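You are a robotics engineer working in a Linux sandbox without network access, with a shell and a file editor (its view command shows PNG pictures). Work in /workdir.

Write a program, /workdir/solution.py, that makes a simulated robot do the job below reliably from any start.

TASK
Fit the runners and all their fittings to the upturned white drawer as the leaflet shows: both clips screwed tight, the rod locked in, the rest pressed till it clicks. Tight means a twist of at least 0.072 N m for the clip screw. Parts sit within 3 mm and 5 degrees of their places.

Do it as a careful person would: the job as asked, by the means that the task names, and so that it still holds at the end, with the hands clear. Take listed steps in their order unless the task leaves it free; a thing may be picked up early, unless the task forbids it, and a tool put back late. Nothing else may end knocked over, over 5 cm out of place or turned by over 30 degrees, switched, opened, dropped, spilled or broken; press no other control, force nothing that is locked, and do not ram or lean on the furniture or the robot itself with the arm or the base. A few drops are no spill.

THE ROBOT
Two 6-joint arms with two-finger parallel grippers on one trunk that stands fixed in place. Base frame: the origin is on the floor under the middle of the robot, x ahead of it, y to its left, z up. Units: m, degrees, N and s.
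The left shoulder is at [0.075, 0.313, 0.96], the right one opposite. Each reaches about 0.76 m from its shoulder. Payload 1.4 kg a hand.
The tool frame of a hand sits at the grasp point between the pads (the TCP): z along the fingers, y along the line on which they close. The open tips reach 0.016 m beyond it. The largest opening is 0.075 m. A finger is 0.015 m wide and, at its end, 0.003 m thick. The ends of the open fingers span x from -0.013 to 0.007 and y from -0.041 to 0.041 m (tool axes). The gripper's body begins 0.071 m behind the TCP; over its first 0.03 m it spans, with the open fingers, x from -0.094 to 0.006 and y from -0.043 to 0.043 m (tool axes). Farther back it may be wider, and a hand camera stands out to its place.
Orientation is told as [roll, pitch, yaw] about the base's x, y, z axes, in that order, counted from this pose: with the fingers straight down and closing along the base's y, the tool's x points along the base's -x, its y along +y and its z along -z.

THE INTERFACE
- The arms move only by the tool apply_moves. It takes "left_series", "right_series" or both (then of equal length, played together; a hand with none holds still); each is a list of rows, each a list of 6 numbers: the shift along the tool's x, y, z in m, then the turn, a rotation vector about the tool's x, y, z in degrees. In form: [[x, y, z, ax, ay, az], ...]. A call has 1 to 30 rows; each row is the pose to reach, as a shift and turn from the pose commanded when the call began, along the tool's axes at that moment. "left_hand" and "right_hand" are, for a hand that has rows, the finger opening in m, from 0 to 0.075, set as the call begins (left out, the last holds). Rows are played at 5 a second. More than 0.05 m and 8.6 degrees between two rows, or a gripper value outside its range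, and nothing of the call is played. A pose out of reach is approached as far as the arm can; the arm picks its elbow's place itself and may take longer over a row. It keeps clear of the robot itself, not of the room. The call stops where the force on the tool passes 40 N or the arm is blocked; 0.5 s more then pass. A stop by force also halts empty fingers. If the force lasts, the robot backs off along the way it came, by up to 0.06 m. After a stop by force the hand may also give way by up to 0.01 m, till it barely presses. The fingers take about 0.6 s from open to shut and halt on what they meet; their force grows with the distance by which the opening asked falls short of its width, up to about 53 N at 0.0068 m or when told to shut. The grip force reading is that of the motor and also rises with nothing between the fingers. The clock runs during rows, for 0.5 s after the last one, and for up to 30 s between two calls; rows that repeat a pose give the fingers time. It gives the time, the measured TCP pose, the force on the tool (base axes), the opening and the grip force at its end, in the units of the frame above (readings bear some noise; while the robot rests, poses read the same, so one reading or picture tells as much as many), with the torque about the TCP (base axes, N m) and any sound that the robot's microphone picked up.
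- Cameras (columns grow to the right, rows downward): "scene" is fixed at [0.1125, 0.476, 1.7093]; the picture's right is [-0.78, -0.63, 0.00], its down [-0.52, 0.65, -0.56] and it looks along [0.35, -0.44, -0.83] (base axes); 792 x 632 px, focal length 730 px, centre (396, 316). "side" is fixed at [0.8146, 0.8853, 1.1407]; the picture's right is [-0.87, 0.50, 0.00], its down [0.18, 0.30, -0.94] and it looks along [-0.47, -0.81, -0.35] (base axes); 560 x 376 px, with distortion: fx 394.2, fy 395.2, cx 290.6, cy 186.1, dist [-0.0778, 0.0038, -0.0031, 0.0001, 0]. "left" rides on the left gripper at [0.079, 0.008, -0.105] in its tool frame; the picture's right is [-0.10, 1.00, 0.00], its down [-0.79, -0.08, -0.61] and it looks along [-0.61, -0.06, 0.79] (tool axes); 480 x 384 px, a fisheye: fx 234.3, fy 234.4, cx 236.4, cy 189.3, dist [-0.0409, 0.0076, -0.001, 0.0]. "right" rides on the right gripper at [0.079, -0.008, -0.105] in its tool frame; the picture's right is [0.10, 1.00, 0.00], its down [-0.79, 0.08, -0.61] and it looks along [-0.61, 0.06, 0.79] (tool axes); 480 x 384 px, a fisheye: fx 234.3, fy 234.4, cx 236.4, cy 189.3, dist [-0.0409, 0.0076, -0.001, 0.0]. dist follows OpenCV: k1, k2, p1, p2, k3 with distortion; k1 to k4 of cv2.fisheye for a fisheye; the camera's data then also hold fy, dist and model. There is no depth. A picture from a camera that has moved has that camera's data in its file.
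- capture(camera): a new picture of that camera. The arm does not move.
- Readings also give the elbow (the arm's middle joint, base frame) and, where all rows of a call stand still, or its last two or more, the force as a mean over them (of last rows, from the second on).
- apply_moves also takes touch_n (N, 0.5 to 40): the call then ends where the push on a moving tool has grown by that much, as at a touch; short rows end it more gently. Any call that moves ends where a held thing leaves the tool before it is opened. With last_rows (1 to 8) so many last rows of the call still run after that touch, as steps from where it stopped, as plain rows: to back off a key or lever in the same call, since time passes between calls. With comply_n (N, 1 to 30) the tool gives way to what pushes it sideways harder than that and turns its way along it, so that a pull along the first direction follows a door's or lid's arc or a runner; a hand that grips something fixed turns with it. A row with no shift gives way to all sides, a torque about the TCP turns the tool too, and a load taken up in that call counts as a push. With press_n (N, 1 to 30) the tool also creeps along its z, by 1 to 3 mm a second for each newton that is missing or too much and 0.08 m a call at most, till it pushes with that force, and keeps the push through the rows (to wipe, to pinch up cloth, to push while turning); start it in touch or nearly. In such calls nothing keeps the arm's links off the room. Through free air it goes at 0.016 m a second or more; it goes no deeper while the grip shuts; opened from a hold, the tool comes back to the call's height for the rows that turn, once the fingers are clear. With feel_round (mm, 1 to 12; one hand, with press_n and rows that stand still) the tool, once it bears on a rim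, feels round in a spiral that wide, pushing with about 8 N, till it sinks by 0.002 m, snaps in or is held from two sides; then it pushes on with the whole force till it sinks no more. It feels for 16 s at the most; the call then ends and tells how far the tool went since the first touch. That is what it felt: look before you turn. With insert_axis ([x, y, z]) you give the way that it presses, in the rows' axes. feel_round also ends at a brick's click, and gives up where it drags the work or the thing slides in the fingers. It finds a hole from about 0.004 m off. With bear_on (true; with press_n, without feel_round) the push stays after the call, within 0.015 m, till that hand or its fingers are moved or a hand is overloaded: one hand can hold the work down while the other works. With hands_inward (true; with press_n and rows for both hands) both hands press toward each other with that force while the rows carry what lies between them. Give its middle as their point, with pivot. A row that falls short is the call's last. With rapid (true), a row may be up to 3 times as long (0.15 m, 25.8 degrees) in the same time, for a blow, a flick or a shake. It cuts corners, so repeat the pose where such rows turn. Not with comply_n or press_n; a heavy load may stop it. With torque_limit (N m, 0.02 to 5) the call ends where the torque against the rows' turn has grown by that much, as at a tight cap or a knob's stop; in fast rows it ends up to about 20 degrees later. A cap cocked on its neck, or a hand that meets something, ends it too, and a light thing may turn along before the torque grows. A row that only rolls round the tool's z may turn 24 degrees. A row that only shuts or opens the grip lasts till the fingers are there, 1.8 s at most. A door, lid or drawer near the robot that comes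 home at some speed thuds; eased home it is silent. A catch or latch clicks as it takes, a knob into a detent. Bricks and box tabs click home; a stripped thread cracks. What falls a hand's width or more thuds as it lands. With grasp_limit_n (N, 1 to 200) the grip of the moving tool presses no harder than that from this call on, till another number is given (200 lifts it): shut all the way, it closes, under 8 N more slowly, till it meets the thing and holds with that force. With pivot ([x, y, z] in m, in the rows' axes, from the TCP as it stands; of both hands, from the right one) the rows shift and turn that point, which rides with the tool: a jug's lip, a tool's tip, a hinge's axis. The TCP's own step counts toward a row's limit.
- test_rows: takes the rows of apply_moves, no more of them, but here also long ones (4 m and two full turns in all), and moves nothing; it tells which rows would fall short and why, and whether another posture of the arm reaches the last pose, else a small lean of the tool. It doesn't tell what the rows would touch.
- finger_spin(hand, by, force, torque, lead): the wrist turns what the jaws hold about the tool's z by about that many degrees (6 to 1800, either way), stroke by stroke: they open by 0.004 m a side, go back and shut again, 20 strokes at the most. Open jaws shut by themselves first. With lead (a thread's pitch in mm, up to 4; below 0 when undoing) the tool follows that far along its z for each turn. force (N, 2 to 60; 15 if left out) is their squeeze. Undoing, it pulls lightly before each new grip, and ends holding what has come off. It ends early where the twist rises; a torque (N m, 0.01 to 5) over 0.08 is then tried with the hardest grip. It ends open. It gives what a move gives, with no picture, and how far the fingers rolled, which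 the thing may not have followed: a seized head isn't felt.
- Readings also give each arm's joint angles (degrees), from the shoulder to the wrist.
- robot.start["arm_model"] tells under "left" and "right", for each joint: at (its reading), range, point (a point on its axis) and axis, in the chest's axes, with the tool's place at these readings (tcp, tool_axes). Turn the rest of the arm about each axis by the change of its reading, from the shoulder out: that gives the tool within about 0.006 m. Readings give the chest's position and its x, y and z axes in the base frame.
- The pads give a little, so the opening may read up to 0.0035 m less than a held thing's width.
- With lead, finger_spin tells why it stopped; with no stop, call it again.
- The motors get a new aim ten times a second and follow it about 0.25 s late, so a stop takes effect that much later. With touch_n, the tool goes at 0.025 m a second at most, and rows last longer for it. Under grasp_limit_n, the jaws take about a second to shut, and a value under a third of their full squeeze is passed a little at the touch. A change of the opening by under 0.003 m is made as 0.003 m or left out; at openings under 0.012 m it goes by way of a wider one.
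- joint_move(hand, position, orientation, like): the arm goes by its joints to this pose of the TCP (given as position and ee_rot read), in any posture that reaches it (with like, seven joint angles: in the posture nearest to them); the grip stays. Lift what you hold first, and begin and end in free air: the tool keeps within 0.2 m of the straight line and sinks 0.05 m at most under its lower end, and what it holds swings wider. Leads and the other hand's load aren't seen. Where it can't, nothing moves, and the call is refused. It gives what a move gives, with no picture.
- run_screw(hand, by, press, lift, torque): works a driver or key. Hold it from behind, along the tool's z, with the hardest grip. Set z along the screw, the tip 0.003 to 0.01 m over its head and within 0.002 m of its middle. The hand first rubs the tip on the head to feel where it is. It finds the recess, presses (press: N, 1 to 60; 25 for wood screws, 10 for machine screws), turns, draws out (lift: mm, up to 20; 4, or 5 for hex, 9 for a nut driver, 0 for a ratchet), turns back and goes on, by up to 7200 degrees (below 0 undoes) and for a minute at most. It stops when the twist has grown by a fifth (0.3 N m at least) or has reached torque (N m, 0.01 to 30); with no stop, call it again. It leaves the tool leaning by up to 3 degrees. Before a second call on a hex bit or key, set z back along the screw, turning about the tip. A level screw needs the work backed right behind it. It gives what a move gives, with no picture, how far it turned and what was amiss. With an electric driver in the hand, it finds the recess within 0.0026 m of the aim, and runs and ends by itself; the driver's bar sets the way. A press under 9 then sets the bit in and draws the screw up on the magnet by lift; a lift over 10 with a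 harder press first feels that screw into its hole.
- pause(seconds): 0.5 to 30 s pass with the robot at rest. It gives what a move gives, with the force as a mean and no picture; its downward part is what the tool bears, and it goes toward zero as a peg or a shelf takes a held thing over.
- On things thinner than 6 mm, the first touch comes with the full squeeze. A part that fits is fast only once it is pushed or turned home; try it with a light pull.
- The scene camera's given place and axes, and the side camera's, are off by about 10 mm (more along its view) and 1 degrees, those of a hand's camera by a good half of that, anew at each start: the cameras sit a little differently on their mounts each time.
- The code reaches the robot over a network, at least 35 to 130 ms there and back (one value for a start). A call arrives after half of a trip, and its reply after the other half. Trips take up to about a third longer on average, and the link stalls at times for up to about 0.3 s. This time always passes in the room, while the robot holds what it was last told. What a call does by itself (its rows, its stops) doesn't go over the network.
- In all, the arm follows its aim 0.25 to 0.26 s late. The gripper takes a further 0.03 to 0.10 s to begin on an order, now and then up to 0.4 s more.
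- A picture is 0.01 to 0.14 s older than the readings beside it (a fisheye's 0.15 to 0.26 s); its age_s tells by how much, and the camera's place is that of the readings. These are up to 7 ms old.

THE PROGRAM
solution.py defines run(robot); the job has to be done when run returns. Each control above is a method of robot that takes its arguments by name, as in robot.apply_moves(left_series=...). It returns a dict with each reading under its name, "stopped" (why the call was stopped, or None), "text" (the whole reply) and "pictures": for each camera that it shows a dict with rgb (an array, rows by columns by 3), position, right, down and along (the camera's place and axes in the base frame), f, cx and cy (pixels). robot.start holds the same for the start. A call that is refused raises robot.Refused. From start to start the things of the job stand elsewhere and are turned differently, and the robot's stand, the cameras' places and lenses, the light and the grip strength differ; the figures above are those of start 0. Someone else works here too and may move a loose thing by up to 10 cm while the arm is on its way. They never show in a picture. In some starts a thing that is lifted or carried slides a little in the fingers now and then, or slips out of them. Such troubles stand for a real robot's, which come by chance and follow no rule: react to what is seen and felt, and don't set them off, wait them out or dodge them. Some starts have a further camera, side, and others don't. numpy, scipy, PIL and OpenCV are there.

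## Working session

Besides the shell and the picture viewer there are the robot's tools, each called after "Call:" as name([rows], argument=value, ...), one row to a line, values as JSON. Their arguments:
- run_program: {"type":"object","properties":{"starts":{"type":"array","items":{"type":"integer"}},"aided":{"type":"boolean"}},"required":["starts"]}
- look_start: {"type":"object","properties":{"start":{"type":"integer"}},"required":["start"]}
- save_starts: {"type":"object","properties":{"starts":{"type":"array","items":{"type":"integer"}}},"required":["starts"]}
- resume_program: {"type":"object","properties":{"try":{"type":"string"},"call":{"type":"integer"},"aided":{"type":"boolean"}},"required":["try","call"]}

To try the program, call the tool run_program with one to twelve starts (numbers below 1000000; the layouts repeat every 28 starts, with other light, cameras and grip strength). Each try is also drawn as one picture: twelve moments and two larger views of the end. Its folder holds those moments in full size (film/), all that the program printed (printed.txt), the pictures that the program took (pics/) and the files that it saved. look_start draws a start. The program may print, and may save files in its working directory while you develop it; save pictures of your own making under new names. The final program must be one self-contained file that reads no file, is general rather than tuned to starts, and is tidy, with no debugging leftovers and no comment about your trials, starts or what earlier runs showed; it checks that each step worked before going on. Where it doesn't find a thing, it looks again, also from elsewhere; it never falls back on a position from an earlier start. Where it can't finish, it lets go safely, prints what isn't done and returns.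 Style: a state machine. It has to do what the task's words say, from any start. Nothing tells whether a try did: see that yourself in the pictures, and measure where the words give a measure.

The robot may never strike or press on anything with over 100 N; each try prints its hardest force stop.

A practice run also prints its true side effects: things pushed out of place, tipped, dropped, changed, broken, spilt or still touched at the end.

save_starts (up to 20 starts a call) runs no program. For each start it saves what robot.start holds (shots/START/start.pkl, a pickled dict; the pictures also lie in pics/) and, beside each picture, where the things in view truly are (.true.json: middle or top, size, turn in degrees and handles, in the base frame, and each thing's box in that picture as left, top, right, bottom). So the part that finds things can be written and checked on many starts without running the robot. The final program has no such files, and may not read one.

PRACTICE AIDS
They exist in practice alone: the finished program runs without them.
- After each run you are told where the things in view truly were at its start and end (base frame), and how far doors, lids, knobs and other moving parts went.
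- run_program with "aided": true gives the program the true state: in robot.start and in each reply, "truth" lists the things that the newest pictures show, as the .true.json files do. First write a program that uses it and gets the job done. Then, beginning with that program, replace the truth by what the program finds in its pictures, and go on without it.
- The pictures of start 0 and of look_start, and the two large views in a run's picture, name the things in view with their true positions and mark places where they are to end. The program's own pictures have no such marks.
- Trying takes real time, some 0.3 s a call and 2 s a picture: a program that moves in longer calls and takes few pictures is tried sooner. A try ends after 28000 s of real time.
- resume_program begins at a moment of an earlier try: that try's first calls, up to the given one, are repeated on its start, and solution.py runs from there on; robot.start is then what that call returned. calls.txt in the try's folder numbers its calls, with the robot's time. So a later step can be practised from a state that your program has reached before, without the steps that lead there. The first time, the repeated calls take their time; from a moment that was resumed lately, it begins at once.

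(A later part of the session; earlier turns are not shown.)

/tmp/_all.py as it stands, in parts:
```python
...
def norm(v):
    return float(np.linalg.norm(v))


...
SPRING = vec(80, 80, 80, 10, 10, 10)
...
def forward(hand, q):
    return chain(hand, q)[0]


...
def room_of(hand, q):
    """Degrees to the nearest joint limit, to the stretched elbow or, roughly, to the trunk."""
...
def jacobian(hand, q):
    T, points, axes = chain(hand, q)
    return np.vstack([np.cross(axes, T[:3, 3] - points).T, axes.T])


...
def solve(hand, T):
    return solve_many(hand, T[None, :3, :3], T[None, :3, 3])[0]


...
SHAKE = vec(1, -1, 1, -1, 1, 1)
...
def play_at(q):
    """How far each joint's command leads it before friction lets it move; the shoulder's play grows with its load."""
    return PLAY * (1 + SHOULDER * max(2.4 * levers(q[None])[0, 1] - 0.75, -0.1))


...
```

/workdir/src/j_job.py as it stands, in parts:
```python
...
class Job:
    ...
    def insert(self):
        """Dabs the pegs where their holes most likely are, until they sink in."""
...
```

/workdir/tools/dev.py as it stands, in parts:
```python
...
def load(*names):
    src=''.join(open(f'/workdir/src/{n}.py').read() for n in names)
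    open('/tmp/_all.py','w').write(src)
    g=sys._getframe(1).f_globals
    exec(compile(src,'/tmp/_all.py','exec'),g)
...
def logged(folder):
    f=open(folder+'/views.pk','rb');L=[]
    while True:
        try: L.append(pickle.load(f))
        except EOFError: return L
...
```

```bash
cd /workdir; cat tools/lg.sh tools/brief.py tools/sv.py tools/t_leaf.py tools/ed.py; python tools/loose.py | head -40; ls runs/031*
```

```text
#!/bin/sh
# lg.sh run_start t0 t1 [extra exclusion]
awk -v a=$2 -v b=$3 '{t=$1; if ($1 ~ /^#/) {t=substr($2,3)} } t+0>=a && t+0<=b' /workdir/runs/$1/log.txt | grep -v " go [0-9]* 0$\|view \|cover${4:+\\|$4}" | sed 's/-0\.0/0/g; s/\.0\b//g' | cut -c1-170
"""one line per part: time, events.  usage: brief.py rundir..."""
import sys,re
for d in sys.argv[1:]:
    print('#',d);cur=None;out='';t0=0
    def flush(t):
        if cur: print(f'{t0:5d} +{t-t0:<4d}{cur}:',re.sub(r'(.)\1{3,}',lambda m:m.group(1)+str(len(m.group(0))),out))
    for l in open(d+'/log.txt'):
        m=re.match(r'\s*(\d+) (\S+) ?(.*)',l)
        if not m: continue
        t,k,r=int(m[1]),m[2],m[3]
        if k=='==':
            w=r.split();n=' '.join(w[:1 if w[0]=='rod' else 2]);st=w[1 if w[0]=='rod' else 2]
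            if n!=cur: flush(t);cur,out,t0=n,'',t
            out+=' '+{'slot':'S','loose':'L','lost':'?','set':'='}[st]
        elif k=='take': out+='N' if 'NONE' in r else 'R' if 'ROUGH' in r else 't'
        elif k=='dab': out+='.'
        elif k=='push': out+='P' if 'snap' in r or 'click' in r else 'p'
        elif k=='laid': out+='_'
        elif k=='shut': out+='g' if float(r.split()[0])>0.003 else '0'
        elif k=='stroke': out+='s' if 'True' in r else 'x'
        elif k=='twist': out+='T'
        elif k=='check': out+='c'
        elif k=='hook': out+='k'
        elif k=='drag': out+='D'
        elif k=='fast': out+='u'
        elif k=='TROUBLE': out+='!'
        elif k=='GIVE': out+='#'
    flush(t)
"""sv.py run_start cols scale n1 n2 ...: logged views with the model's outline"""
import sys;sys.path.insert(0,'/workdir/tools');from dev import *
load('a_base','b_shapes','c_vision','d_models','e_arm','f_scene','g_space')
folder='/workdir/runs/'+sys.argv[1];L=logged(folder);scene=Scene();ims=[]
for a in sys.argv[4:]:
    n=int(a.rstrip('r'));v,d=view_of(folder,n,L);scene_of(scene,d)
    B=scene.landmarks()+scene.bodies('loose','set')
    if d['held'] is not None: B.append([p for p in scene.parts if p.name==d['part']][0].body(d['tool']@d['held']))
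    im=draw(v,[] if a.endswith('r') else [outline(v,B,v.riders())[::2]],float(sys.argv[3]));cv2.putText(im,a,(3,14),0,0.5,(0,255,0),1);ims.append(im)
grid(ims,int(sys.argv[2]))
"""ortho mosaics of the strip behind the board"""
import sys;sys.path.insert(0,'/workdir/tools');from dev import *
load('a_base','b_shapes','c_vision','d_models','e_arm','f_scene','g_space','i_find')
ims=[]
for r in sys.argv[1:]:
    folder='/workdir/runs/'+r;L=logged(folder);scene=Scene()
    x,y=np.mgrid[0.34:0.16:-0.001,0.62:-0.62:-0.001];P=np.c_[x.ravel(),y.ravel(),0*x.ravel()]
    acc=np.zeros((len(P),3));w=np.zeros(len(P))
    for n in range(1,min(len(L),36)):
        d=L[n-1]
        if d['held'] is not None or d['score']<0.45: continue
        v,d=view_of(folder,n,L);px=v.project(P);ok=v.inside(px)
        rays=P-v.T[:3,3];dist=np.linalg.norm(rays,axis=1);ok&=dist<0.45
        i=np.flatnonzero(ok)
        if not len(i): continue
        depth=cast(v.T[:3,3],rays[i]/dist[i,None],[scene.board,scene.drawer]+v.riders())[0];ok[i[depth<dist[i]]]=False
        c=v.sample(v.rgb,px.reshape(*x.shape,2)).reshape(-1,3);k=ok/dist**8
        acc+=c*k[:,None];w+=k
    im=(acc/np.maximum(w,1e-9)[:,None]).reshape(*x.shape,3).astype(np.uint8)[:,:,::-1].copy()
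    for xx in(235,285): im[340-xx,::8]=(0,0,255)
    cv2.putText(im,r,(3,14),0,0.5,(0,255,0),1);ims.append(im)
grid(ims,1)
def edit(f,*pairs):
    s=open('/workdir/src/'+f).read()
    for a,b in pairs:
        if isinstance(a,tuple):
            i=s.index(a[0]);j=s.index(a[1],i) if a[1] else len(s);s=s[:i]+b+s[j:]
        else:
            assert s.count(a)==1,(f,a,s.count(a));s=s.replace(a,b)
    open('/workdir/src/'+f,'w').write(s)
0 [503  55] lever(197,185,t90) buffer(188,348,t91) bearing(198,95,t90) buffer(193,-338,t91)
1 [503 -65] lever(189,196,t90) wheel(50,446,t90) buffer(-187,274,t91) lever(184,-308,t90) buffer(187,-152,t91)
2 [453 -15] lever(-23,452,t90) buffer(-107,447,t91) bearing(76,451,t90) lock(198,344,t0) wheel(8,-453,t90) buffer(186,-95,t91)
3 [ 503 -115] clip(181,160,t36) wheel(-67,439,t38) buffer(189,337,t91) bearing(67,442,t113) buffer(-89,-445,t180) damper(189,-389,t90)
4 [ 353 -115] buffer(65,444,t91) bearing(191,232,t90) buffer(-146,-445,t145)
5 [453  35] wheel(216,375,t180) buffer(-79,444,t91) damper(192,298,t90) wheel(-184,-367,t42) buffer(187,-383,t91)
6 [503 -15] buffer(-136,441,t91) bearing(-190,409,t90) wheel(188,-174,t0) buffer(207,-308,t91)
7 [553 -65] wheel(-185,402,t38) bearing(195,182,t90) buffer(-186,-264,t91)
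8 [553 -15] wheel(-50,442,t38) buffer(26,444,t50) lock(192,259,t25) wheel(-185,-362,t38) buffer(-129,-443,t91)
9 [353  35] lever(197,256,t167) wheel(-165,440,t38) buffer(185,290,t91) wheel(-75,-438,t60) buffer(-53,-447,t91)
10 [453 -65] lock(43,444,t8) wheel(-188,-144,t90) buffer(-65,-445,t91)
11 [453  85] wheel(204,358,t180) buffer(-190,201,t91) bearing(-106,442,t113) lock(183,211,t51) buffer(192,-377,t180)
12 [ 503 -115] wheel(-183,246,t48) buffer(-184,435,t91) lock(189,276,t43) wheel(-145,-443,t0) buffer(-187,-362,t91)
13 [503 -65] damper(189,73,t90) bearing(-13,442,t113) lock(195,333,t0) lever(-78,-446,t90)
14 [353  85] screw(-185,330,t82) lever(189,285,t90) wheel(-183,383,t53) buffer(-47,461,t91) buffer(186,-278,t91)
15 [353 -15] wheel(-75,446,t90) runner(208,367,t90) buffer(21,-442,t91)
16 [ 403 -115] wheel(-143,443,t90) buffer(32,457,t91) wheel(216,-275,t180) buffer(-193,-359,t91)
17 [ 453 -115] buffer(-165,446,t180) lever(189,-281,t167) wheel(199,-181,t90) buffer(-187,-360,t91)
18 [503  35] wheel(-158,472,t180) buffer(189,389,t91) damper(191,306,t90) lever(196,-367,t90) wheel(10,-439,t46)
19 [453  85] buffer(-25,443,t91) bearing(-66,450,t90) lock(190,363,t0) buffer(24,-443,t91)
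20 [353 -15] clip(181,-305,t34) screw(39,486,t82) lever(-39,448,t90) buffer(61,448,t91) bearing(193,192,t90)
21 [553 -65] wheel(-157,438,t59) buffer(186,193,t91) bearing(-19,449,t90) lever(-137,-440,t90) wheel(-184,-385,t90)
22 [403 -65] wheel(35,445,t90) buffer(-187,322,t91) bearing(194,66,t90) wheel(-185,-267,t38) buffer(-187,-307,t91)
23 [503  35] lever(192,327,t90) buffer(-30,444,t91) wheel(185,-243,t38) buffer(-188,-115,t91)
24 [503  35] buffer(-75,458,t91) bearing(61,455,t90) lever(-191,-352,t90) buffer(-187,-386,t145) damper(193,-243,t90)
25 [453  35] buffer(-78,441,t91) bearing(86,452,t90) wheel(-184,-332,t44)
26 [503  35] wheel(-89,438,t47) buffer(193,312,t91) bearing(45,449,t90) wheel(-183,-371,t48) buffer(206,-279,t91)
27 [403  35] bearing(-163,445,t90) lever(-16,-441,t90) wheel(190,-220,t90) buffer(-190,-257,t91)
runs/031_start340:
calls.txt
film
film.png
log.txt
pics
printed.txt
solution.py
views.pk

runs/031_start345:
calls.txt
film
film.png
log.txt
pics
printed.txt
solution.py
views.pk

runs/031_start352:
calls.txt
film
film.png
log.txt
pics
printed.txt
solution.py
views.pk

runs/031_start355:
calls.txt
film
film.png
log.txt
pics
printed.txt
solution.py
views.pk

runs/031_start361:
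calls.txt
film
film.png
log.txt
pics
printed.txt
solution.py
views.pk

runs/031_start364:
calls.txt
film
film.png
log.txt
pics
printed.txt
solution.py
views.pk

runs/031_start366:
calls.txt
film
film.png
log.txt
pics
printed.txt
solution.py
views.pk

runs/031_start369:
calls.txt
film
film.png
log.txt
pics
printed.txt
solution.py
views.pk

runs/031_start371:
calls.txt
film
film.png
log.txt
pics
printed.txt
solution.py
views.pk

runs/031_start386:
calls.txt
film
film.png
log.txt
pics
printed.txt
solution.py
views.pk
```

```bash
cd /workdir; export OMP_NUM_THREADS=1; python tools/brief.py runs/031_start361 runs/031_start369 runs/031_start371; sh tools/lg.sh 031_start366 1360 1400;  sh tools/lg.sh 031_start386 1700 1745; sh tools/lg.sh 031_start371 1285 1320
```

```text
# runs/031_start361
   93 +48  left clip:  Stg...pc
  141 +41  right clip:  Stg.pc
  182 +352 right screw:  Stg.c =sxTs22T
  534 +346 left screw:  Stg..c =s23T
  880 +35  left lever:  Stg.Pc
  915 +37  left wheel:  Stg.Pc
  952 +44  right lever:  Stg.Pc
  996 +51  right wheel:  LtD ?
 1047 +17  left buffer:  ?
 1064 +216 right bearing:  ?
 1280 +12  left bearing:  ?
 1292 +84  right wheel:  Ltg_ Ltg.Pc
 1376 +51  right runner:  Stg..pPc
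 1427 +852 left runner:  Stg! ? LRg_ LRg_ LRg_ LRg_ LRg_ LRg_ LRg_ LRg_ LRg_ LRg_ LRg_ LRg_ LRg_ LRg_ LRg_ LRg_ LRg_ LRg_#
 2279 +71  right damper:  St Stg..Pc
 2350 +50  right buffer:  Stg...Pc
 2400 +798 right bearing:  ? ? ? ? ?#
 3198 +589 rod:  Stg.28_D
# runs/031_start369
  120 +48  left clip:  Stg..pc
  168 +47  right clip:  Stg..pc
  215 +283 right screw:  Stg.c =s20xT
  498 +366 left screw:  Stg.c =s18xTs5T
  864 +35  left lever:  Stg.Pc
  899 +126 left wheel:  Ltg_ Ltg.p4.ppPc
 1025 +39  right lever:  Stg.Pc
 1064 +60  right wheel:  LtD ?
 1124 +19  left damper:  ?
 1143 +13  left buffer:  ?
 1156 +169 right buffer:  ?
 1325 +111 right wheel:  Ltg_ Ltg.5Pc
 1436 +41  right runner:  Stg.pPc
 1477 +49  left runner:  Stg..pPc
 1526 +130 left damper:  Ltg_ Ltg_ Ltg.Pc
 1656 +50  left buffer:  Ltg..Pc
 1706 +39  right damper:  Stg.Pc
 1745 +670 right buffer:  ? ? LN ? LN ? LN ? LN ? ?#
 2415 +131 right bearing:  LRg_ Ltg.6pPc
 2546 +45  left bearing:  Stg.pPc
 2591 +41  rod:  Stg.pc
 2632 +40  right lock:  Stg.Pc
 2672 +140 left lock:  Stg.PcDD
# runs/031_start371
  117 +42  left clip:  Stg..pc
  159 +40  right clip:  Stg.pc
  199 +284 right screw:  Stg.c =s20xT
  483 +367 left screw:  Stg..c =s23T
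  850 +38  left lever:  Stg.Pc
  888 +96  left wheel:  Ltg_ Ltg..Pc
  984 +40  right lever:  Stg.Pc
 1024 +43  right wheel:  Stg.Pc
 1067 +51  right runner:  Stg...pPc
 1118 +50  left runner:  Stg.pPc
 1168 +46  left damper:  Stg.Pc
 1214 +40  left buffer:  Stg.Pc
 1254 +46  right damper:  Stg.Pc
 1300 +67  right buffer:  Lt! LtD ?
 1367 +22  right bearing:  ?
 1389 +20  left bearing:  ?
 1409 +20  right lock:  ?
 1429 +113 right buffer:  Ltg_ Ltg..Pc =tgPc
 1542 +60  right bearing:  LND ?
 1602 +20  left bearing:  ?
 1622 +16  right lock:  ?
 1638 +65  right bearing:  LND ?
 1703 +41  left bearing:  ?
 1744 +24  right lock:  ?
 1768 +71  right bearing:  LND ?
 1839 +24  left bearing:  ?
 1863 +14  right lock:  ?
 1877 +217 right bearing:  LN ? LN ? LN ? LNk ? LRg_ Ltg.4pPc
 2094 +85  left bearing:  LND ?
 2179 +17  right lock:  ?
 2196 +128 left bearing:  LNk ? LND ?
 2324 +16  right lock:  ?
 2340 +218 left bearing:  LNk ? LR ? LRk ? Ltg_ Ltg.pPc
 2558 +202 rod:  Stg.20pc
 2760 +210 right lock:  Lt ? LN ? LNk ? Ltg_ Ltg.p4c =tgPc
 2970 +167 left lock:  Stg.PcDDD
 1362 dab [-0.6 0.1 0] [-0.8 0.2 0.6 0 0 0] 
   #607 t=1365 apply_moves {'heard': 'snap'}
 1365 push 17 [-0.4 -0.7 -1.7 0 0.1 0] [1.9 1.1 16.5] (snap) 
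 1372 check 0.6 [-0.1 -0.2 -0.8 0 0.5 -0.7] (snap) 
 1372 == right buffer loose 0 #611 [184.7 -94.9 8] tilt 90
 1372 take NONE
 1372 drag right 055 lean40c cz0 [-23.7 -395 31.2]
   #614 t=1383 apply_moves {'stopped': 'stopped in row 14 (right hand): the force on the tool passed its limit at 40 N (the readings are from after the stop); the command
 1383 TROUBLE drag Trouble() (drag reach)
 1390 anchor [-0.5 -0.1 0 0.1 -0.1 -0.1]
 1392 anchor [-1.7 1.4 -1.2 0.2 0.4 0]
 1394 anchor [0.7 0.6 -1.1 0 0.2 -0.1]
 1394 == right buffer loose 0 #620 [184.7 -94.9 8] tilt 90
 1394 take NONE
 1394 drag right 055 lean40c cz0 [-23.7 -395 31.2]
 1704 dab [0 0 0] [-0.2 0 1.3 0.4 -0.5 0.1] 
 1707 push 17 [-2.1 -0.6 -0.8 0.2 0 0.2] [-4.4 -0.6 15.1] () 
   #783 t=1710 apply_moves {'heard': 'snap'}
 1710 push 22 [-2.8 -0.2 -2.5 0 0.7 0.2] [-3.1 -0.8 19.3] (snap) 
 1717 check 0.87 [0.3 0.1 -0.4 0.2 1.2 -0.2] (snap) 
 1717 == left bearing loose 2 #787 [188.6 70.8 11.4] tilt 90
 1717 take NONE
 1723 drag left 055 lean40c cz0 [56.3 395 34.7]
   #791 t=1729 apply_moves {'stopped': 'stopped in row 11 (left hand): the force on the tool passed its limit at 40 N (the readings are from after the stop); the commande
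 1729 TROUBLE drag Trouble() (drag reach)
 1736 anchor [-0.9 0.6 -0.7 0.1 0.2 0.1]
 1738 anchor [-0.3 0 0.6 0 0 -0.2]
 1740 anchor [-0.2 0.2 -1.7 0 0 0]
 1740 == left bearing loose 2 #797 [188.6 70.8 11.4] tilt 90
 1740 take NONE
 1740 drag left 055 lean40c cz0 [56.3 395 34.7]
 1290 dab [0 0 0] [-0.6 0 1 0.2 -0.3 -0.2] 
   #581 t=1293 apply_moves {'heard': 'snap'}
 1293 push 17 [-3.9 0.1 -2.5 -0.3 0.3 -0.1] [-0.2 0 15.5] (snap) 
 1300 check 0.56 [0.1 0.8 -0.1 -0.4 0.8 0.8] (snap) 
 1300 == right buffer loose 0 #585 [-185.6 -263.7 7.5] tilt 90
 1300 take R 1.7/11.4 w16 o30 lean50c cz0 tip [-0.5 0 4.6] c [0 1 0] 
 1305 hover 0.7 0.99 [0.2 -0.4 0.2 0.1 0.8 0.6] tilt 91/91 ERR[0.6 -0.1 -0.4]
   #588 t=1309 apply_moves {'stopped': 'stopped in row 15 (right hand): the force on the tool passed its limit at 40 N (the readings are from after the stop); the command
 1309 TROUBLE grasp Trouble() (grasp reach)
 1316 anchor [-0.1 0 0.2 0 0.1 0.2]
 1318 anchor [-0.8 0.3 -0.9 0 0.3 0]
 1320 anchor [-1.4 0.1 -2.2 0.1 0.3 -0.1]
 1320 == right buffer loose 2 #594 [-185.4 -264.1 7.6] tilt 91
 1320 take R 3.7/13.4 w16 o30 lean29c cz0 tip [2.9 0 3.8] c [0 1 0] 
 1320 drag right 0.0135 lean5f cz0 [-78.4 -395 29.7]
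```

```bash
cd /workdir; grep -h "stopped in row" runs/031_*/log.txt | grep "40 N" | cut -c1-520; grep -n "^ *61[2-6]\b" runs/031_start366/calls.txt | cut -c1-300; cat runs/031_start366/printed.txt | tail -20 | cut -c1-300
```

```text
   #614 t=1383 apply_moves {'stopped': 'stopped in row 14 (right hand): the force on the tool passed its limit at 40 N (the readings are from after the stop); the commanded pose is now the measured one', 'stopped in row 14 (right hand)': 'the force on the tool passed its limit at 40 N (the readings are from after the stop); the commanded pose is now the measured one'}
   #588 t=1309 apply_moves {'stopped': 'stopped in row 15 (right hand): the force on the tool passed its limit at 40 N (the readings are from after the stop); the commanded pose is now the measured one', 'stopped in row 15 (right hand)': 'the force on the tool passed its limit at 40 N (the readings are from after the stop); the commanded pose is now the measured one'}
   #791 t=1729 apply_moves {'stopped': 'stopped in row 11 (left hand): the force on the tool passed its limit at 40 N (the readings are from after the stop); the commanded pose is now the measured one', 'stopped in row 11 (left hand)': 'the force on the tool passed its limit at 40 N (the readings are from after the stop); the commanded pose is now the measured one'}
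612:612 1379.3 s apply_moves
613:613 1379.4 s capture
614:614 1382.6 s apply_moves
615:615 1383.8 s apply_moves
616:616 1385.0 s apply_moves
left: [] troubles 1 sim 1970 calls 902 real 2217 cpu 72 rss 
```

```bash
cd /workdir; export OMP_NUM_THREADS=1; cat tools/dev.py; cat > /tmp/t1.py <<'E'
import sys;sys.path.insert(0,'/workdir/tools');from dev import *
load('a_base','b_shapes','c_vision','d_models','e_arm','f_scene','g_space','i_find')
def app(hand,q,pat=SHAKE):
    J=jacobian(hand,q);return np.linalg.solve(J.T,SPRING*play_at(q)*pat)
for r,c in(('031_start366',613),('031_start386',790),('031_start371',587)):
    L=logged('/workdir/runs/'+r)
    for d in L:
        if abs(d['call']-c)<=1 or (abs(d['call']-c-10)<=3):
            q=d['q'];print(r,d['call'],d['hand'],np.degrees(q).round(0),room_of(d['hand'],q[None]),app(d['hand'],q).round(1), forward(d['hand'],q)[:3,3].round(3))
import glob
F=[]
for f in glob.glob('/workdir/runs/031_*'):
    for d in logged(f):
        F.append(norm(app(d['hand'],d['q'])[:3]))
print(np.percentile(F,[10,50,75,90,95,99,100]))
E
python /tmp/t1.py
```

```text
import sys,json,glob,pickle,os,time
def load(*names):
    src=''.join(open(f'/workdir/src/{n}.py').read() for n in names)
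    open('/tmp/_all.py','w').write(src)
    g=sys._getframe(1).f_globals
    exec(compile(src,'/tmp/_all.py','exec'),g)
import cv2,numpy as np
np.set_printoptions(precision=4,suppress=True,linewidth=160)
def pic(f):
    p=json.load(open(f[:-4]+'.json')); p['rgb']=cv2.imread(f)[:,:,::-1].copy(); return p
def draw(view,sets,sc=2,agree=None,crop=None,gamma=0.7):
    im=(np.clip(view.rgb/np.percentile(view.rgb,99),0,1)**gamma*255).astype(np.uint8)[:,:,::-1]
    x0,y0=0,0
    if crop is not None:
        x0,y0,S=int(crop[0]-crop[2]//2),int(crop[1]-crop[2]//2),crop[2]
        im=cv2.copyMakeBorder(im,400,400,400,400,0)[y0+400:y0+400+S,x0+400:x0+400+S]
    im=cv2.resize(im,None,fx=sc,fy=sc,interpolation=cv2.INTER_CUBIC)
    for k,px in enumerate(sets):
        for i,p in enumerate(px):
            a=1 if agree is None else agree[k][i]
            q=((p-[x0,y0]+0.5)*sc-0.5)*16
            if abs(q).max()<1e6: cv2.circle(im,(int(q[0]),int(q[1])),12,(0,255,0) if a>0.4 else (255,0,255),-1,cv2.LINE_AA,4)
    return im
def grid(ims,cols,out='/workdir/v/a.png'):
    h=max(i.shape[0] for i in ims);w=max(i.shape[1] for i in ims)
    M=np.zeros(((len(ims)+cols-1)//cols*h,cols*w,3),np.uint8)
    for k,i in enumerate(ims): M[k//cols*h:k//cols*h+i.shape[0],k%cols*w:k%cols*w+i.shape[1]]=i
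    cv2.imwrite(out,M)
def truth(s):
    return json.load(open(f'/workdir/shots/{s}/pics/000_scene.true.json'))['things']
def centre(s):
    t={x['name']:x['centre'] for x in truth(s%28)}
    r=t['right runner']
    return np.array([r[0],r[1]+0.212,0.72])
def views_of(folder):
    """Views saved by a survey, rebuilt."""
    g=sys._getframe(1).f_globals;out=[];G={h:g['Gripper'](h) for h in('left','right')}
    for d in pickle.load(open(folder+'/views.pkl','rb')):
        v=g['View'](dict(rgb=d['rgb'],f=d['focal'][0],fy=d['focal'][1],cx=d['middle'][0],cy=d['middle'][1],dist=d['dist'],model=d['model'],right=[1,0,0],down=[0,1,0],along=[0,0,1],position=[0,0,0]))
        v.T=d['T'];v.own=[g['Body'](b.shape,T) for b,T in zip(G[d['hand']].bodies(0.07),d['own'])];v.tag=d['tag'];v.hand=d['hand'];v.score=d['score'];v.placed=v.score>0.42;out.append(v)
    return out
def logged(folder):
    f=open(folder+'/views.pk','rb');L=[]
    while True:
        try: L.append(pickle.load(f))
        except EOFError: return L
def view_of(folder,n,L=None):
    """Logged view number n of a run, rebuilt; also its record."""
    g=sys._getframe(1).f_globals;L=L or logged(folder);d=L[n-1]
    files=sorted((f for f in glob.glob(folder+'/pics/*.png') if not os.path.basename(f).startswith('000') and f.endswith(('left.png','right.png'))),key=lambda f:int(os.path.basename(f).split('_')[0]))
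    v=g['View'](pic(files[n-1]));v.T=d['T'];v.tool=d['tool'];v.own=[g['Body'](b.shape,T) for b,T in zip(g['Gripper'](d['hand']).bodies(0.07),d['own'])];v.score=d['score']
    if 'base' in d: v.others=[g['Body'](g['TRUNK'],d['base'])]
    return v,d
def scene_of(scene,d):
    for p,(s,T) in zip(scene.parts,d['parts']): p.state,p.T=s,T
    if 'table' in d: scene.follow(np.linalg.inv(d['table'])@scene.table.T) if 0 else setattr(scene,'table',type(scene.table)(scene.table.shape,d['table'],'table'));scene.ground=sys._getframe(1).f_globals['ground_heights'](d['table'])
    return scene
def outline(view,bodies,fixed=()):
    g=sys._getframe(1).f_globals;e=g['Edges'](view,bodies,list(fixed));return view.project(e.P)
def arm_of(folder,n,L=None):
    """An Arm calibrated by the logged views up to number n, standing where it took that view."""
    g=sys._getframe(1).f_globals;L=L or logged(folder);d=L[n-1];hand=d['hand']
    A=g['Arm'].__new__(g['Arm']);A.hand,A.side,A.gripper,A.mount,A.q=hand,g['SIGN'][hand],g['Gripper'](hand),d['mount'],d['q']
    first=[e for e in L if e['hand']==hand][0];board=g['forward'](hand,first['q'])@g['inv'](first['tool'])
    A.calibration=c=g['Calibration'](hand,g['pose'](None,g['apply'](g['forward'](hand,first['q']),(0,0,0))-first['tool'][:3,3]))
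    for e in L[:n]:
        if e['hand']==hand and e['score']>0.4: B=4*c.doubt(e['q']);c.learn(e['q'],0.0,e['tool'],B,np.linalg.inv(np.linalg.inv(B)+g['stiffness'](0.0004,0.1)))
    A.opening=A.width=0.075;A.bias=g['USUAL_BIAS'];A.adrift=False;A.burden=0;A.burden_at=np.zeros(3);A.heard=[];A.command=A.read=g['forward'](hand,A.q);A.rest=g['solve'](hand,g['pose'](g['DOWN'],(0.27,0.42*A.side,0.97)))
    return A
031_start366 613 right [-21.  25. 136. -18. -14. -15.] [39.2815] [-8.4  5.8  5.3 -1.  -1.4 -0.7] [ 0.422 -0.413  0.77 ]
031_start366 622 right [-21.  25. 135. -18. -14. -16.] [39.5015] [-8.4  5.8  5.3 -1.  -1.4 -0.7] [ 0.424 -0.41   0.771]
031_start386 790 left [  5.  30. 125. -16.   4.  -1.] [49.1049] [-11.1   0.7   5.   -0.1  -1.8  -0.1] [0.491 0.327 0.779]
031_start386 799 left [  5.  29. 125. -15.   5.  -1.] [48.9984] [-11.2   0.7   4.8  -0.1  -1.9  -0.1] [0.492 0.324 0.784]
031_start371 587 right [ -6.  26. 164. -57.  -3.  -6.] [10.6696] [-5.8  3.7 11.3 -0.5  0.4 -0.4] [ 0.356 -0.327  0.75 ]
031_start371 596 right [-19.  69.  45.  73.  -1. -23.] [9.1441] [-32.9  12.8   1.1  -3.1  -7.9   0.4] [ 0.474 -0.459  0.772]
[11.2248 16.5891 24.9736 35.5044 42.534  53.4536 66.6546]
```

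```bash
cd /workdir; export OMP_NUM_THREADS=1; python tools/t_leaf.py 031_start361 031_start369 031_start371 031_start366 031_start386 031_start340; sed -n 1,144p src/b_shapes.py | grep -n "def \|class \|^[A-Z_]* =" ; grep -n "def \|class " src/c_vision.py
```

```text
4:PAINTS = {
10:PAINT = {name: i for i, name in enumerate(PAINTS)}
11:COLOURS = np.array(list(PAINTS.values()), np.float32)
12:WOODEN = [PAINT[name] for name in ('table', 'board', 'block', 'walnut', 'pit')]
13:MARK = 0.04
16:def box(paint, x0, x1, y0, y1, z0, z1):
20:def soft_box(paint, x0, x1, y0, y1, z0, z1, r):
29:def lathe(paint, x, y, profile, axis=2, sides=20):
37:def peg(paint, x, y, r, z0, z1, axis=2, sides=20):
41:def round_hole(paint, x, y, r, z):
45:def slot_hole(paint, x, y, length, width, z):
49:def mirrored(solids, side):
53:class Solid:
54:    def __init__(self, paint, V):
71:class Shape:
74:    def __init__(self, solids, spacing):
97:class Body:
100:    def __init__(self, shape, T, name=''):
103:    def moved(self, M):
106:    def centre(self):
110:def cast(origin, rays, bodies):
141:def _toward(rays, centre, radius):
4:class View:
7:    def __init__(self, picture):
20:    def slopes(self, sigma):
26:    def _bent(self, a):
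30:    def _distort(self, u):
37:    def project(self, points):
46:    def rays(self, pixels):
62:    def inside(self, pixels, margin=3):
69:    def riders(self):
72:    def sample(self, image, pixels, how=cv2.INTER_LINEAR):
77:def shade(paint, normal):
82:class Edges:
85:    def __init__(self, view, moving, fixed, most=900):
133:    def __len__(self):
136:    def place(self, M):
143:    def response(self, pixels, normal, sigma):
153:    def search(self, M, reach):
168:    def linear(self, M, found, normal, centre):
176:def nudge(x, centre):
181:def offset_of(M, centre):
185:def stiffness(shift, degrees, R=np.eye(3)):
192:class Fit:
195:    def __init__(self, views, moving, fixed, centre, prior, start=None, reaches=(6, 4, 2.5, 1.5), most=900):
223:    def _drift(sets, M):
227:def best_swings(view, moving, fixed, reach, rolls=(0,), keep=1):
247:def best_moves(view, moving, centre, prior):
```

View /workdir/v/a.png

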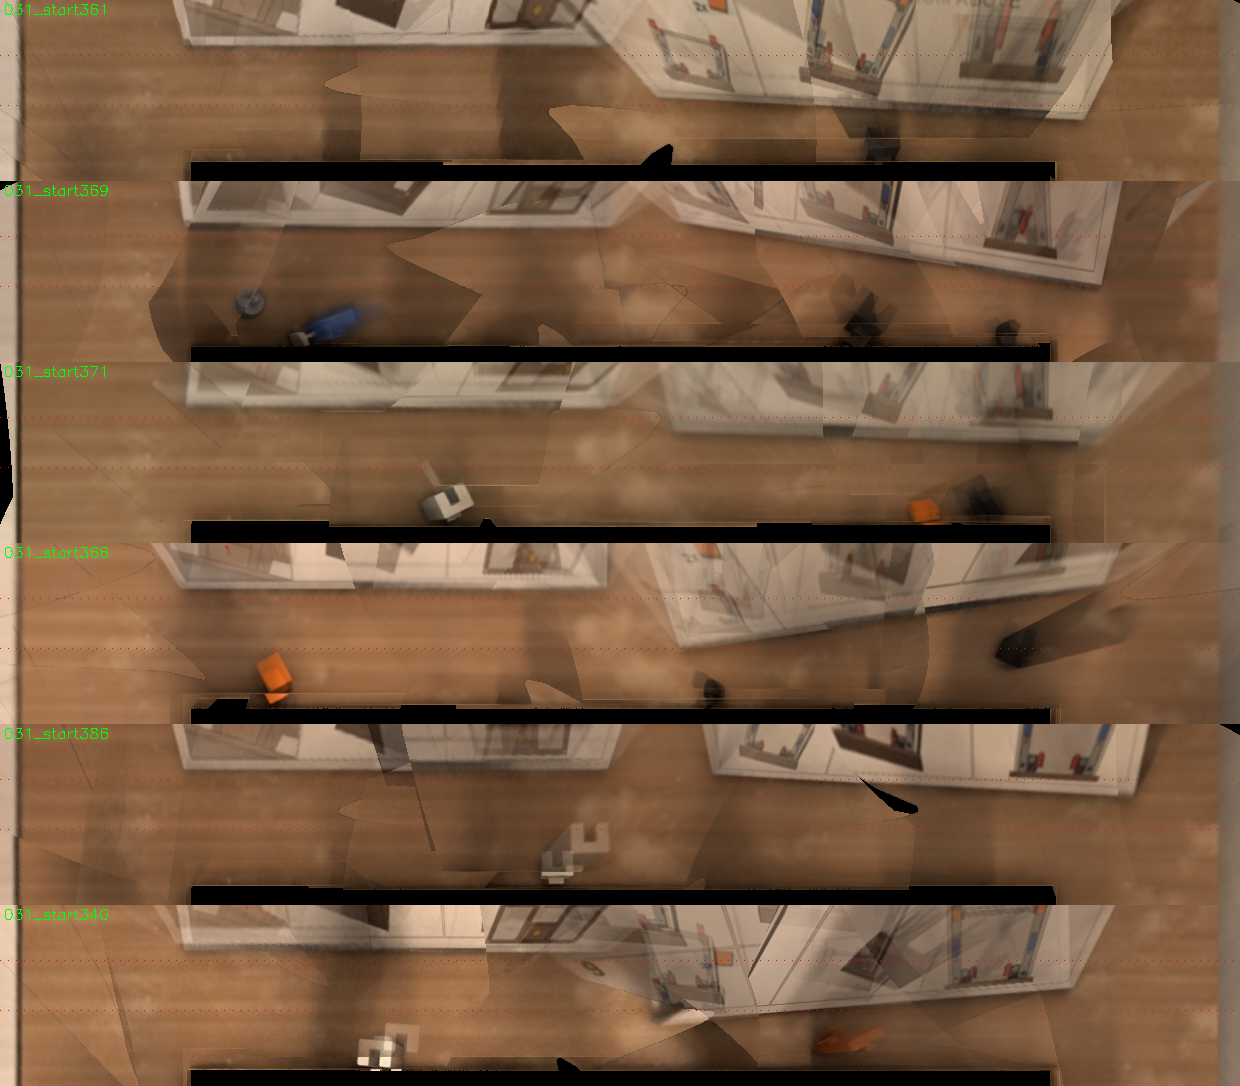

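```bash
cd /workdir; sh tools/lg.sh 031_start371 1540 2440 "pull\|anchor\|spot\|dab\|push\|held\|reach\|hover\|apply_moves" | cut -c1-140 | head -90; cat tools/t_remedy.py
```

```text
 1542 check 0.85 [0.2 0.6 0.6 -0.1 -0.3 0] (snap) TRUE([-95 -114.1 111] -68 0)
 1542 == right bearing loose 1 #701 [188.9 -368.3 11] tilt 90
 1542 take NONE
 1542 drag right 055 lean40c cz0 [-83.7 -395 31.2]
 1594 moved [-6.6 -32.1 -1.1] (TRUE [-3.4 -36.8 -2.3]) corr [-0.4 1.7 0 0 0 0.5]
 1594 == right bearing lost 1 #739 [188.9 -368.3 11] tilt 90
 1602 sighting ((right bearing 0.82)) 0.06 tilt 91/90 ERR[-1.6 -1.3 -1.1]
 1602 == left bearing lost 1 #745 [192.3 183.2 14.1] tilt 180
 1622 sighting ((left bearing 0.84)) 0.09 tilt 90/90 ERR[-0.7 -1 0]
 1622 == right lock lost 1 #753 [188 -300.1 7.4] tilt 26
 1638 sighting ((right lock 0.63)) 0.06 tilt 29
 1638 == right bearing loose 2 #760 [240.7 -356.1 9.9] tilt 91
 1638 take NONE
 1638 drag right 055 lean40c cz0 [-83.7 -395 31.2]
 1686 moved [-10 -89.4 -0.6] (TRUE [-5.7 -93.7 -1.6]) corr [0.5 -1.6 0 0 0 0.2]
 1686 == right bearing lost 2 #795 [240.7 -356.1 9.9] tilt 91
 1695 sighting ((right bearing 0.77)) 0.02 tilt 180/90 ERR[-3.9 -2.2 2.2]
 1700 sighting ((right bearing 0.78)) 0.02 tilt 90/90 ERR[-1.5 -2 -0.4]
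 1703 sighting ((right bearing 0.72)) 0 tilt 89/90 ERR[-1.3 -1.7 -0.4]
 1703 == left bearing lost 2 #805 [207.4 192.3 11] tilt 90
 1718 sighting ((left bearing 0.35)) 0 tilt 90/90 ERR[3.7 10.8 -4.2]
 1726 sighting ((left bearing 0.41)) 0.01 tilt 90/90 ERR[1 10.5 -1.2]
 1731 sighting ((left bearing 0.43)) 0.02 tilt 90/90 ERR[-1.9 8 0.2]
 1744 sighting ((left bearing 0.69)) 0.06 tilt 90/90 ERR[-2.6 -1.4 -0.3]
 1744 == right lock lost 2 #824 [237.3 -287.9 6.8] tilt 29
 1760 sighting ((right lock 0.46)) 0.01 tilt 29
 1765 sighting ((right lock 0.52)) 0.02 tilt 25
 1768 sighting ((right lock 0.56)) 0.06 tilt 27
 1768 == right bearing loose 3 #835 [294.6 -336.2 10.6] tilt 89
 1768 take NONE
 1768 drag right 04055 lean40c cz0 [-53.7 -395 31.2]
 1822 moved [-11.1 -119.5 -3] (TRUE [-6.4 -123.8 -3]) corr [2.7 -4.2 0 0 0 0.3]
 1822 == right bearing lost 3 #871 [294.6 -336.2 10.6] tilt 89
 1831 sighting ((right bearing 0.71)) 0.02 tilt 90/90 ERR[1.5 -1.3 -0.9]
 1836 sighting ((right bearing 0.73)) 0.03 tilt 89/90 ERR[-1.5 -3.5 -0.2]
 1839 sighting ((right bearing 0.68)) 0.01 tilt 89/90 ERR[-1.8 -1.3 -0.2]
 1839 == left bearing lost 3 #881 [230.9 193.4 10.7] tilt 90
 1863 sighting ((left bearing 0.75)) 0.11 tilt 90/90 ERR[-0.5 -1.7 0]
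 1863 == right lock lost 3 #889 [284.3 -268.8 8.2] tilt 27
 1877 sighting ((right lock 0.63)) 0.09 tilt 28
 1877 == right bearing loose 4 #896 [321.4 -320.8 10.8] tilt 89
 1877 take NONE
 1877 == right bearing lost 5 #896 [321.4 -320.8 10.8] tilt 89
 1890 sighting ((right bearing 0.75)) 0.02 tilt 91/90 ERR[-5.3 -2.3 -1]
 1896 sighting ((right bearing 0.7)) 0.01 tilt 179/90 ERR[-3.4 -2.8 2.2]
 1899 sighting ((right bearing 0.72)) 0 tilt 179/90 ERR[-2.9 -2.5 2.6]
 1899 == right bearing loose 6 #906 [320.2 -322 13.6] tilt 179
 1899 take NONE
 1899 == right bearing lost 7 #906 [320.2 -322 13.6] tilt 179
 1915 sighting ((right bearing 0.75)) 0.03 tilt 179/90 ERR[-5.3 -2.5 3.3]
 1922 sighting ((right bearing 0.76)) 0.01 tilt 179/90 ERR[-4.5 -2.7 3.1]
 1926 sighting ((right bearing 0.72)) 0.03 tilt 89/90 ERR[-1.5 -1.5 -0.3]
 1926 == right bearing loose 8 #916 [321.6 -321 10.7] tilt 89
 1926 take NONE
 1926 == right bearing lost 9 #916 [321.6 -321 10.7] tilt 89
 1940 sighting ((right bearing 0.74)) 0.01 tilt 90/90 ERR[1.1 -1.1 -1]
 1944 sighting ((right bearing 0.71)) 0.03 tilt 179/90 ERR[-3 -2.8 2]
 1947 sighting ((right bearing 0.72)) 0.02 tilt 179/90 ERR[-3.1 -2.5 1.8]
 1947 == right bearing loose 10 #926 [320.1 -322 12.8] tilt 179
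 1947 take NONE
 1947 hook 14 lean65c cz0.9 [30.1 -2.3 11.1]
 1947 go 2 1
 1969 hooked [0.4 -5.3 -0.3] TRUE([286.9 -320.9 11] -180 90)
 1972 == right bearing lost 10 #933 [320.1 -322 12.8] tilt 179
 1981 sighting ((right bearing 0.81)) 0.02 tilt 90/90 ERR[0.9 -3.1 -0.5]
 1988 sighting ((right bearing 0.77)) 0.04 tilt 90/90 ERR[-0.9 -1 0.2]
 1992 sighting ((right bearing 0.76)) 0.02 tilt 90/90 ERR[-1 -1 0.2]
 1992 == right bearing loose 11 #943 [278.2 -324.1 11.2] tilt 90
 1992 take R 4/12.9 w31 o45 lean45c cz-0.1 tip [-0.1 -0.1 15.5] c [0.9 0.1 -0.4] ROUGH
 2014 shut 0.0262 0.03112 57.1
 2017 leave (False lean41f cz0.3 [-84.7 -303.1 27.1] tilt 41)
 2033 laid [-88.3 -302.4 35.8] TRUE([-92.2 -301 33] -132 37)
 2038 sighting ((right bearing 0.87)) 0.11 tilt 38/37 ERR[-0.6 -0.7 -0.3]
 2038 == right bearing loose 12 #963 [-92.8 -301.8 32.7] tilt 38
 2038 take R 0.5/0.8 w22 o36 lean58c cz0 tip [2.3 0 4.2] c [0 1 0] 
 2051 shut 0.0213 0.0216 57
 2054 leave (True lean19c cz0 [99 -114 107] tilt 0)
 2094 check 0.69 [0.5 -0.2 -0.2 -0.4 1.1 -1.1] (snap pop snap) TRUE([99.2 -114.5 115] -98 0)
 2094 == left bearing loose 4 #990 [241.4 205.5 11] tilt 90
 2094 take NONE
 2101 drag left 055 lean40c cz0 [-63.7 395 34.7]
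 2164 moved [-64.4 -125.8 -1.7] (TRUE [-54.8 -128.4 -2.2]) corr [-1.2 -1.8 0 0 0 -0.4]
 2164 == left bearing lost 4 #1036 [241.4 205.5 11] tilt 90
 2179 sighting ((left bearing 0.82)) 0.1 tilt 89/90 ERR[-0.2 -1.2 0.4]
 2179 == right lock lost 4 #1043 [309.8 -254.7 8.1] tilt 28
 2196 sighting ((right lock 0.61)) 0.06 tilt 27
 2196 == left bearing loose 5 #1050 [278.3 194.8 11.4] tilt 89
 2196 take NONE
 2204 hook 10 lean65c cz-0.9 [38.4 -3.5 9.3]
 2234 hooked [-1.8 1.9 -7.2] TRUE([273.7 172.4 11] 43 90)
import sys;sys.path.insert(0,'/workdir/tools');exec(open('/workdir/tools/t_new.py').read().split("if __name__")[0])
def note_part(j): pass
def trial(s,seed):
    global scene
    scene=Scene();c,things=LL[s];board=pose(None,c);rng=np.random.default_rng(seed+s)
    j=Job.__new__(Job);j.scene=scene;j.arms={h:FakeArm(h,board) for h in SIGN};j.drags=0;j.restoring=False;j.order=[];out=[]
    parts=[]
    for k,q,t in things:
        if abs(q[0])<170 and abs(q[1])>425: continue
        p=scene.part(k,'left' if q[1]>0 else 'right');lay_out(p,q,t['tilt'],rng.uniform(0,360));parts.append(p)
    rank=[k for ks in STEPS for k in ks]
    def move():
        hand,d=j.shift;M=slide(hand,d);j.drags+=1
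        for p in parts:
            if p.state=='loose':
                p.T=inv(M)@p.T
                for i in range(200):
                    P=apply(p.T,p.hull)
                    if (np.abs(P[:,0]).min()>0.1755 or np.abs(P[:,1]).min()>0.431): break
                    p.T=shifted(p.T,EX*MM*np.sign(P[:,0].mean()))
        scene.follow(M)
        for a in j.arms.values(): a.calibration.follow(M,0)
        return f'{hand[0].upper()}{d*1e3:+.0f}'
    for p in sorted(parts,key=lambda p:rank.index(p.kind.name)):
        j.part=p;o=f'{p.name}({p.body().centre()[0]*1e3:.0f},{p.body().centre()[1]*1e3:.0f}):'
        for i in range(12):
            j.grip=j.best_take(p);g=j.grip
            st=j.remedy() if g is None or g.strain>4.2 else None
            if st is None: o+=' NONE' if g is None else f' {g.strain:.1f}{"R"*g.rough}';break
            if st==j.clear: o+=' '+move()
            else: p.hooked+=1;p.T=shifted(p.T,(j.stroke[-1]-j.stroke[0])[:3,3]*0.8);o+=f' k{len(j.stroke)}/{between(j.stroke[0][:3,2],-EZ):.0f}'
        out.append(o);p.state='gone'
    o='back:'
    while j.restore(): o+=' '+move()
    print(s,round(c[0]*1e3),' | '.join(out),o,[round(scene.displaced(h)*1e3) for h in SIGN],flush=True)
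for a in sys.argv[2:]: trial(int(a),int(sys.argv[1]))
```

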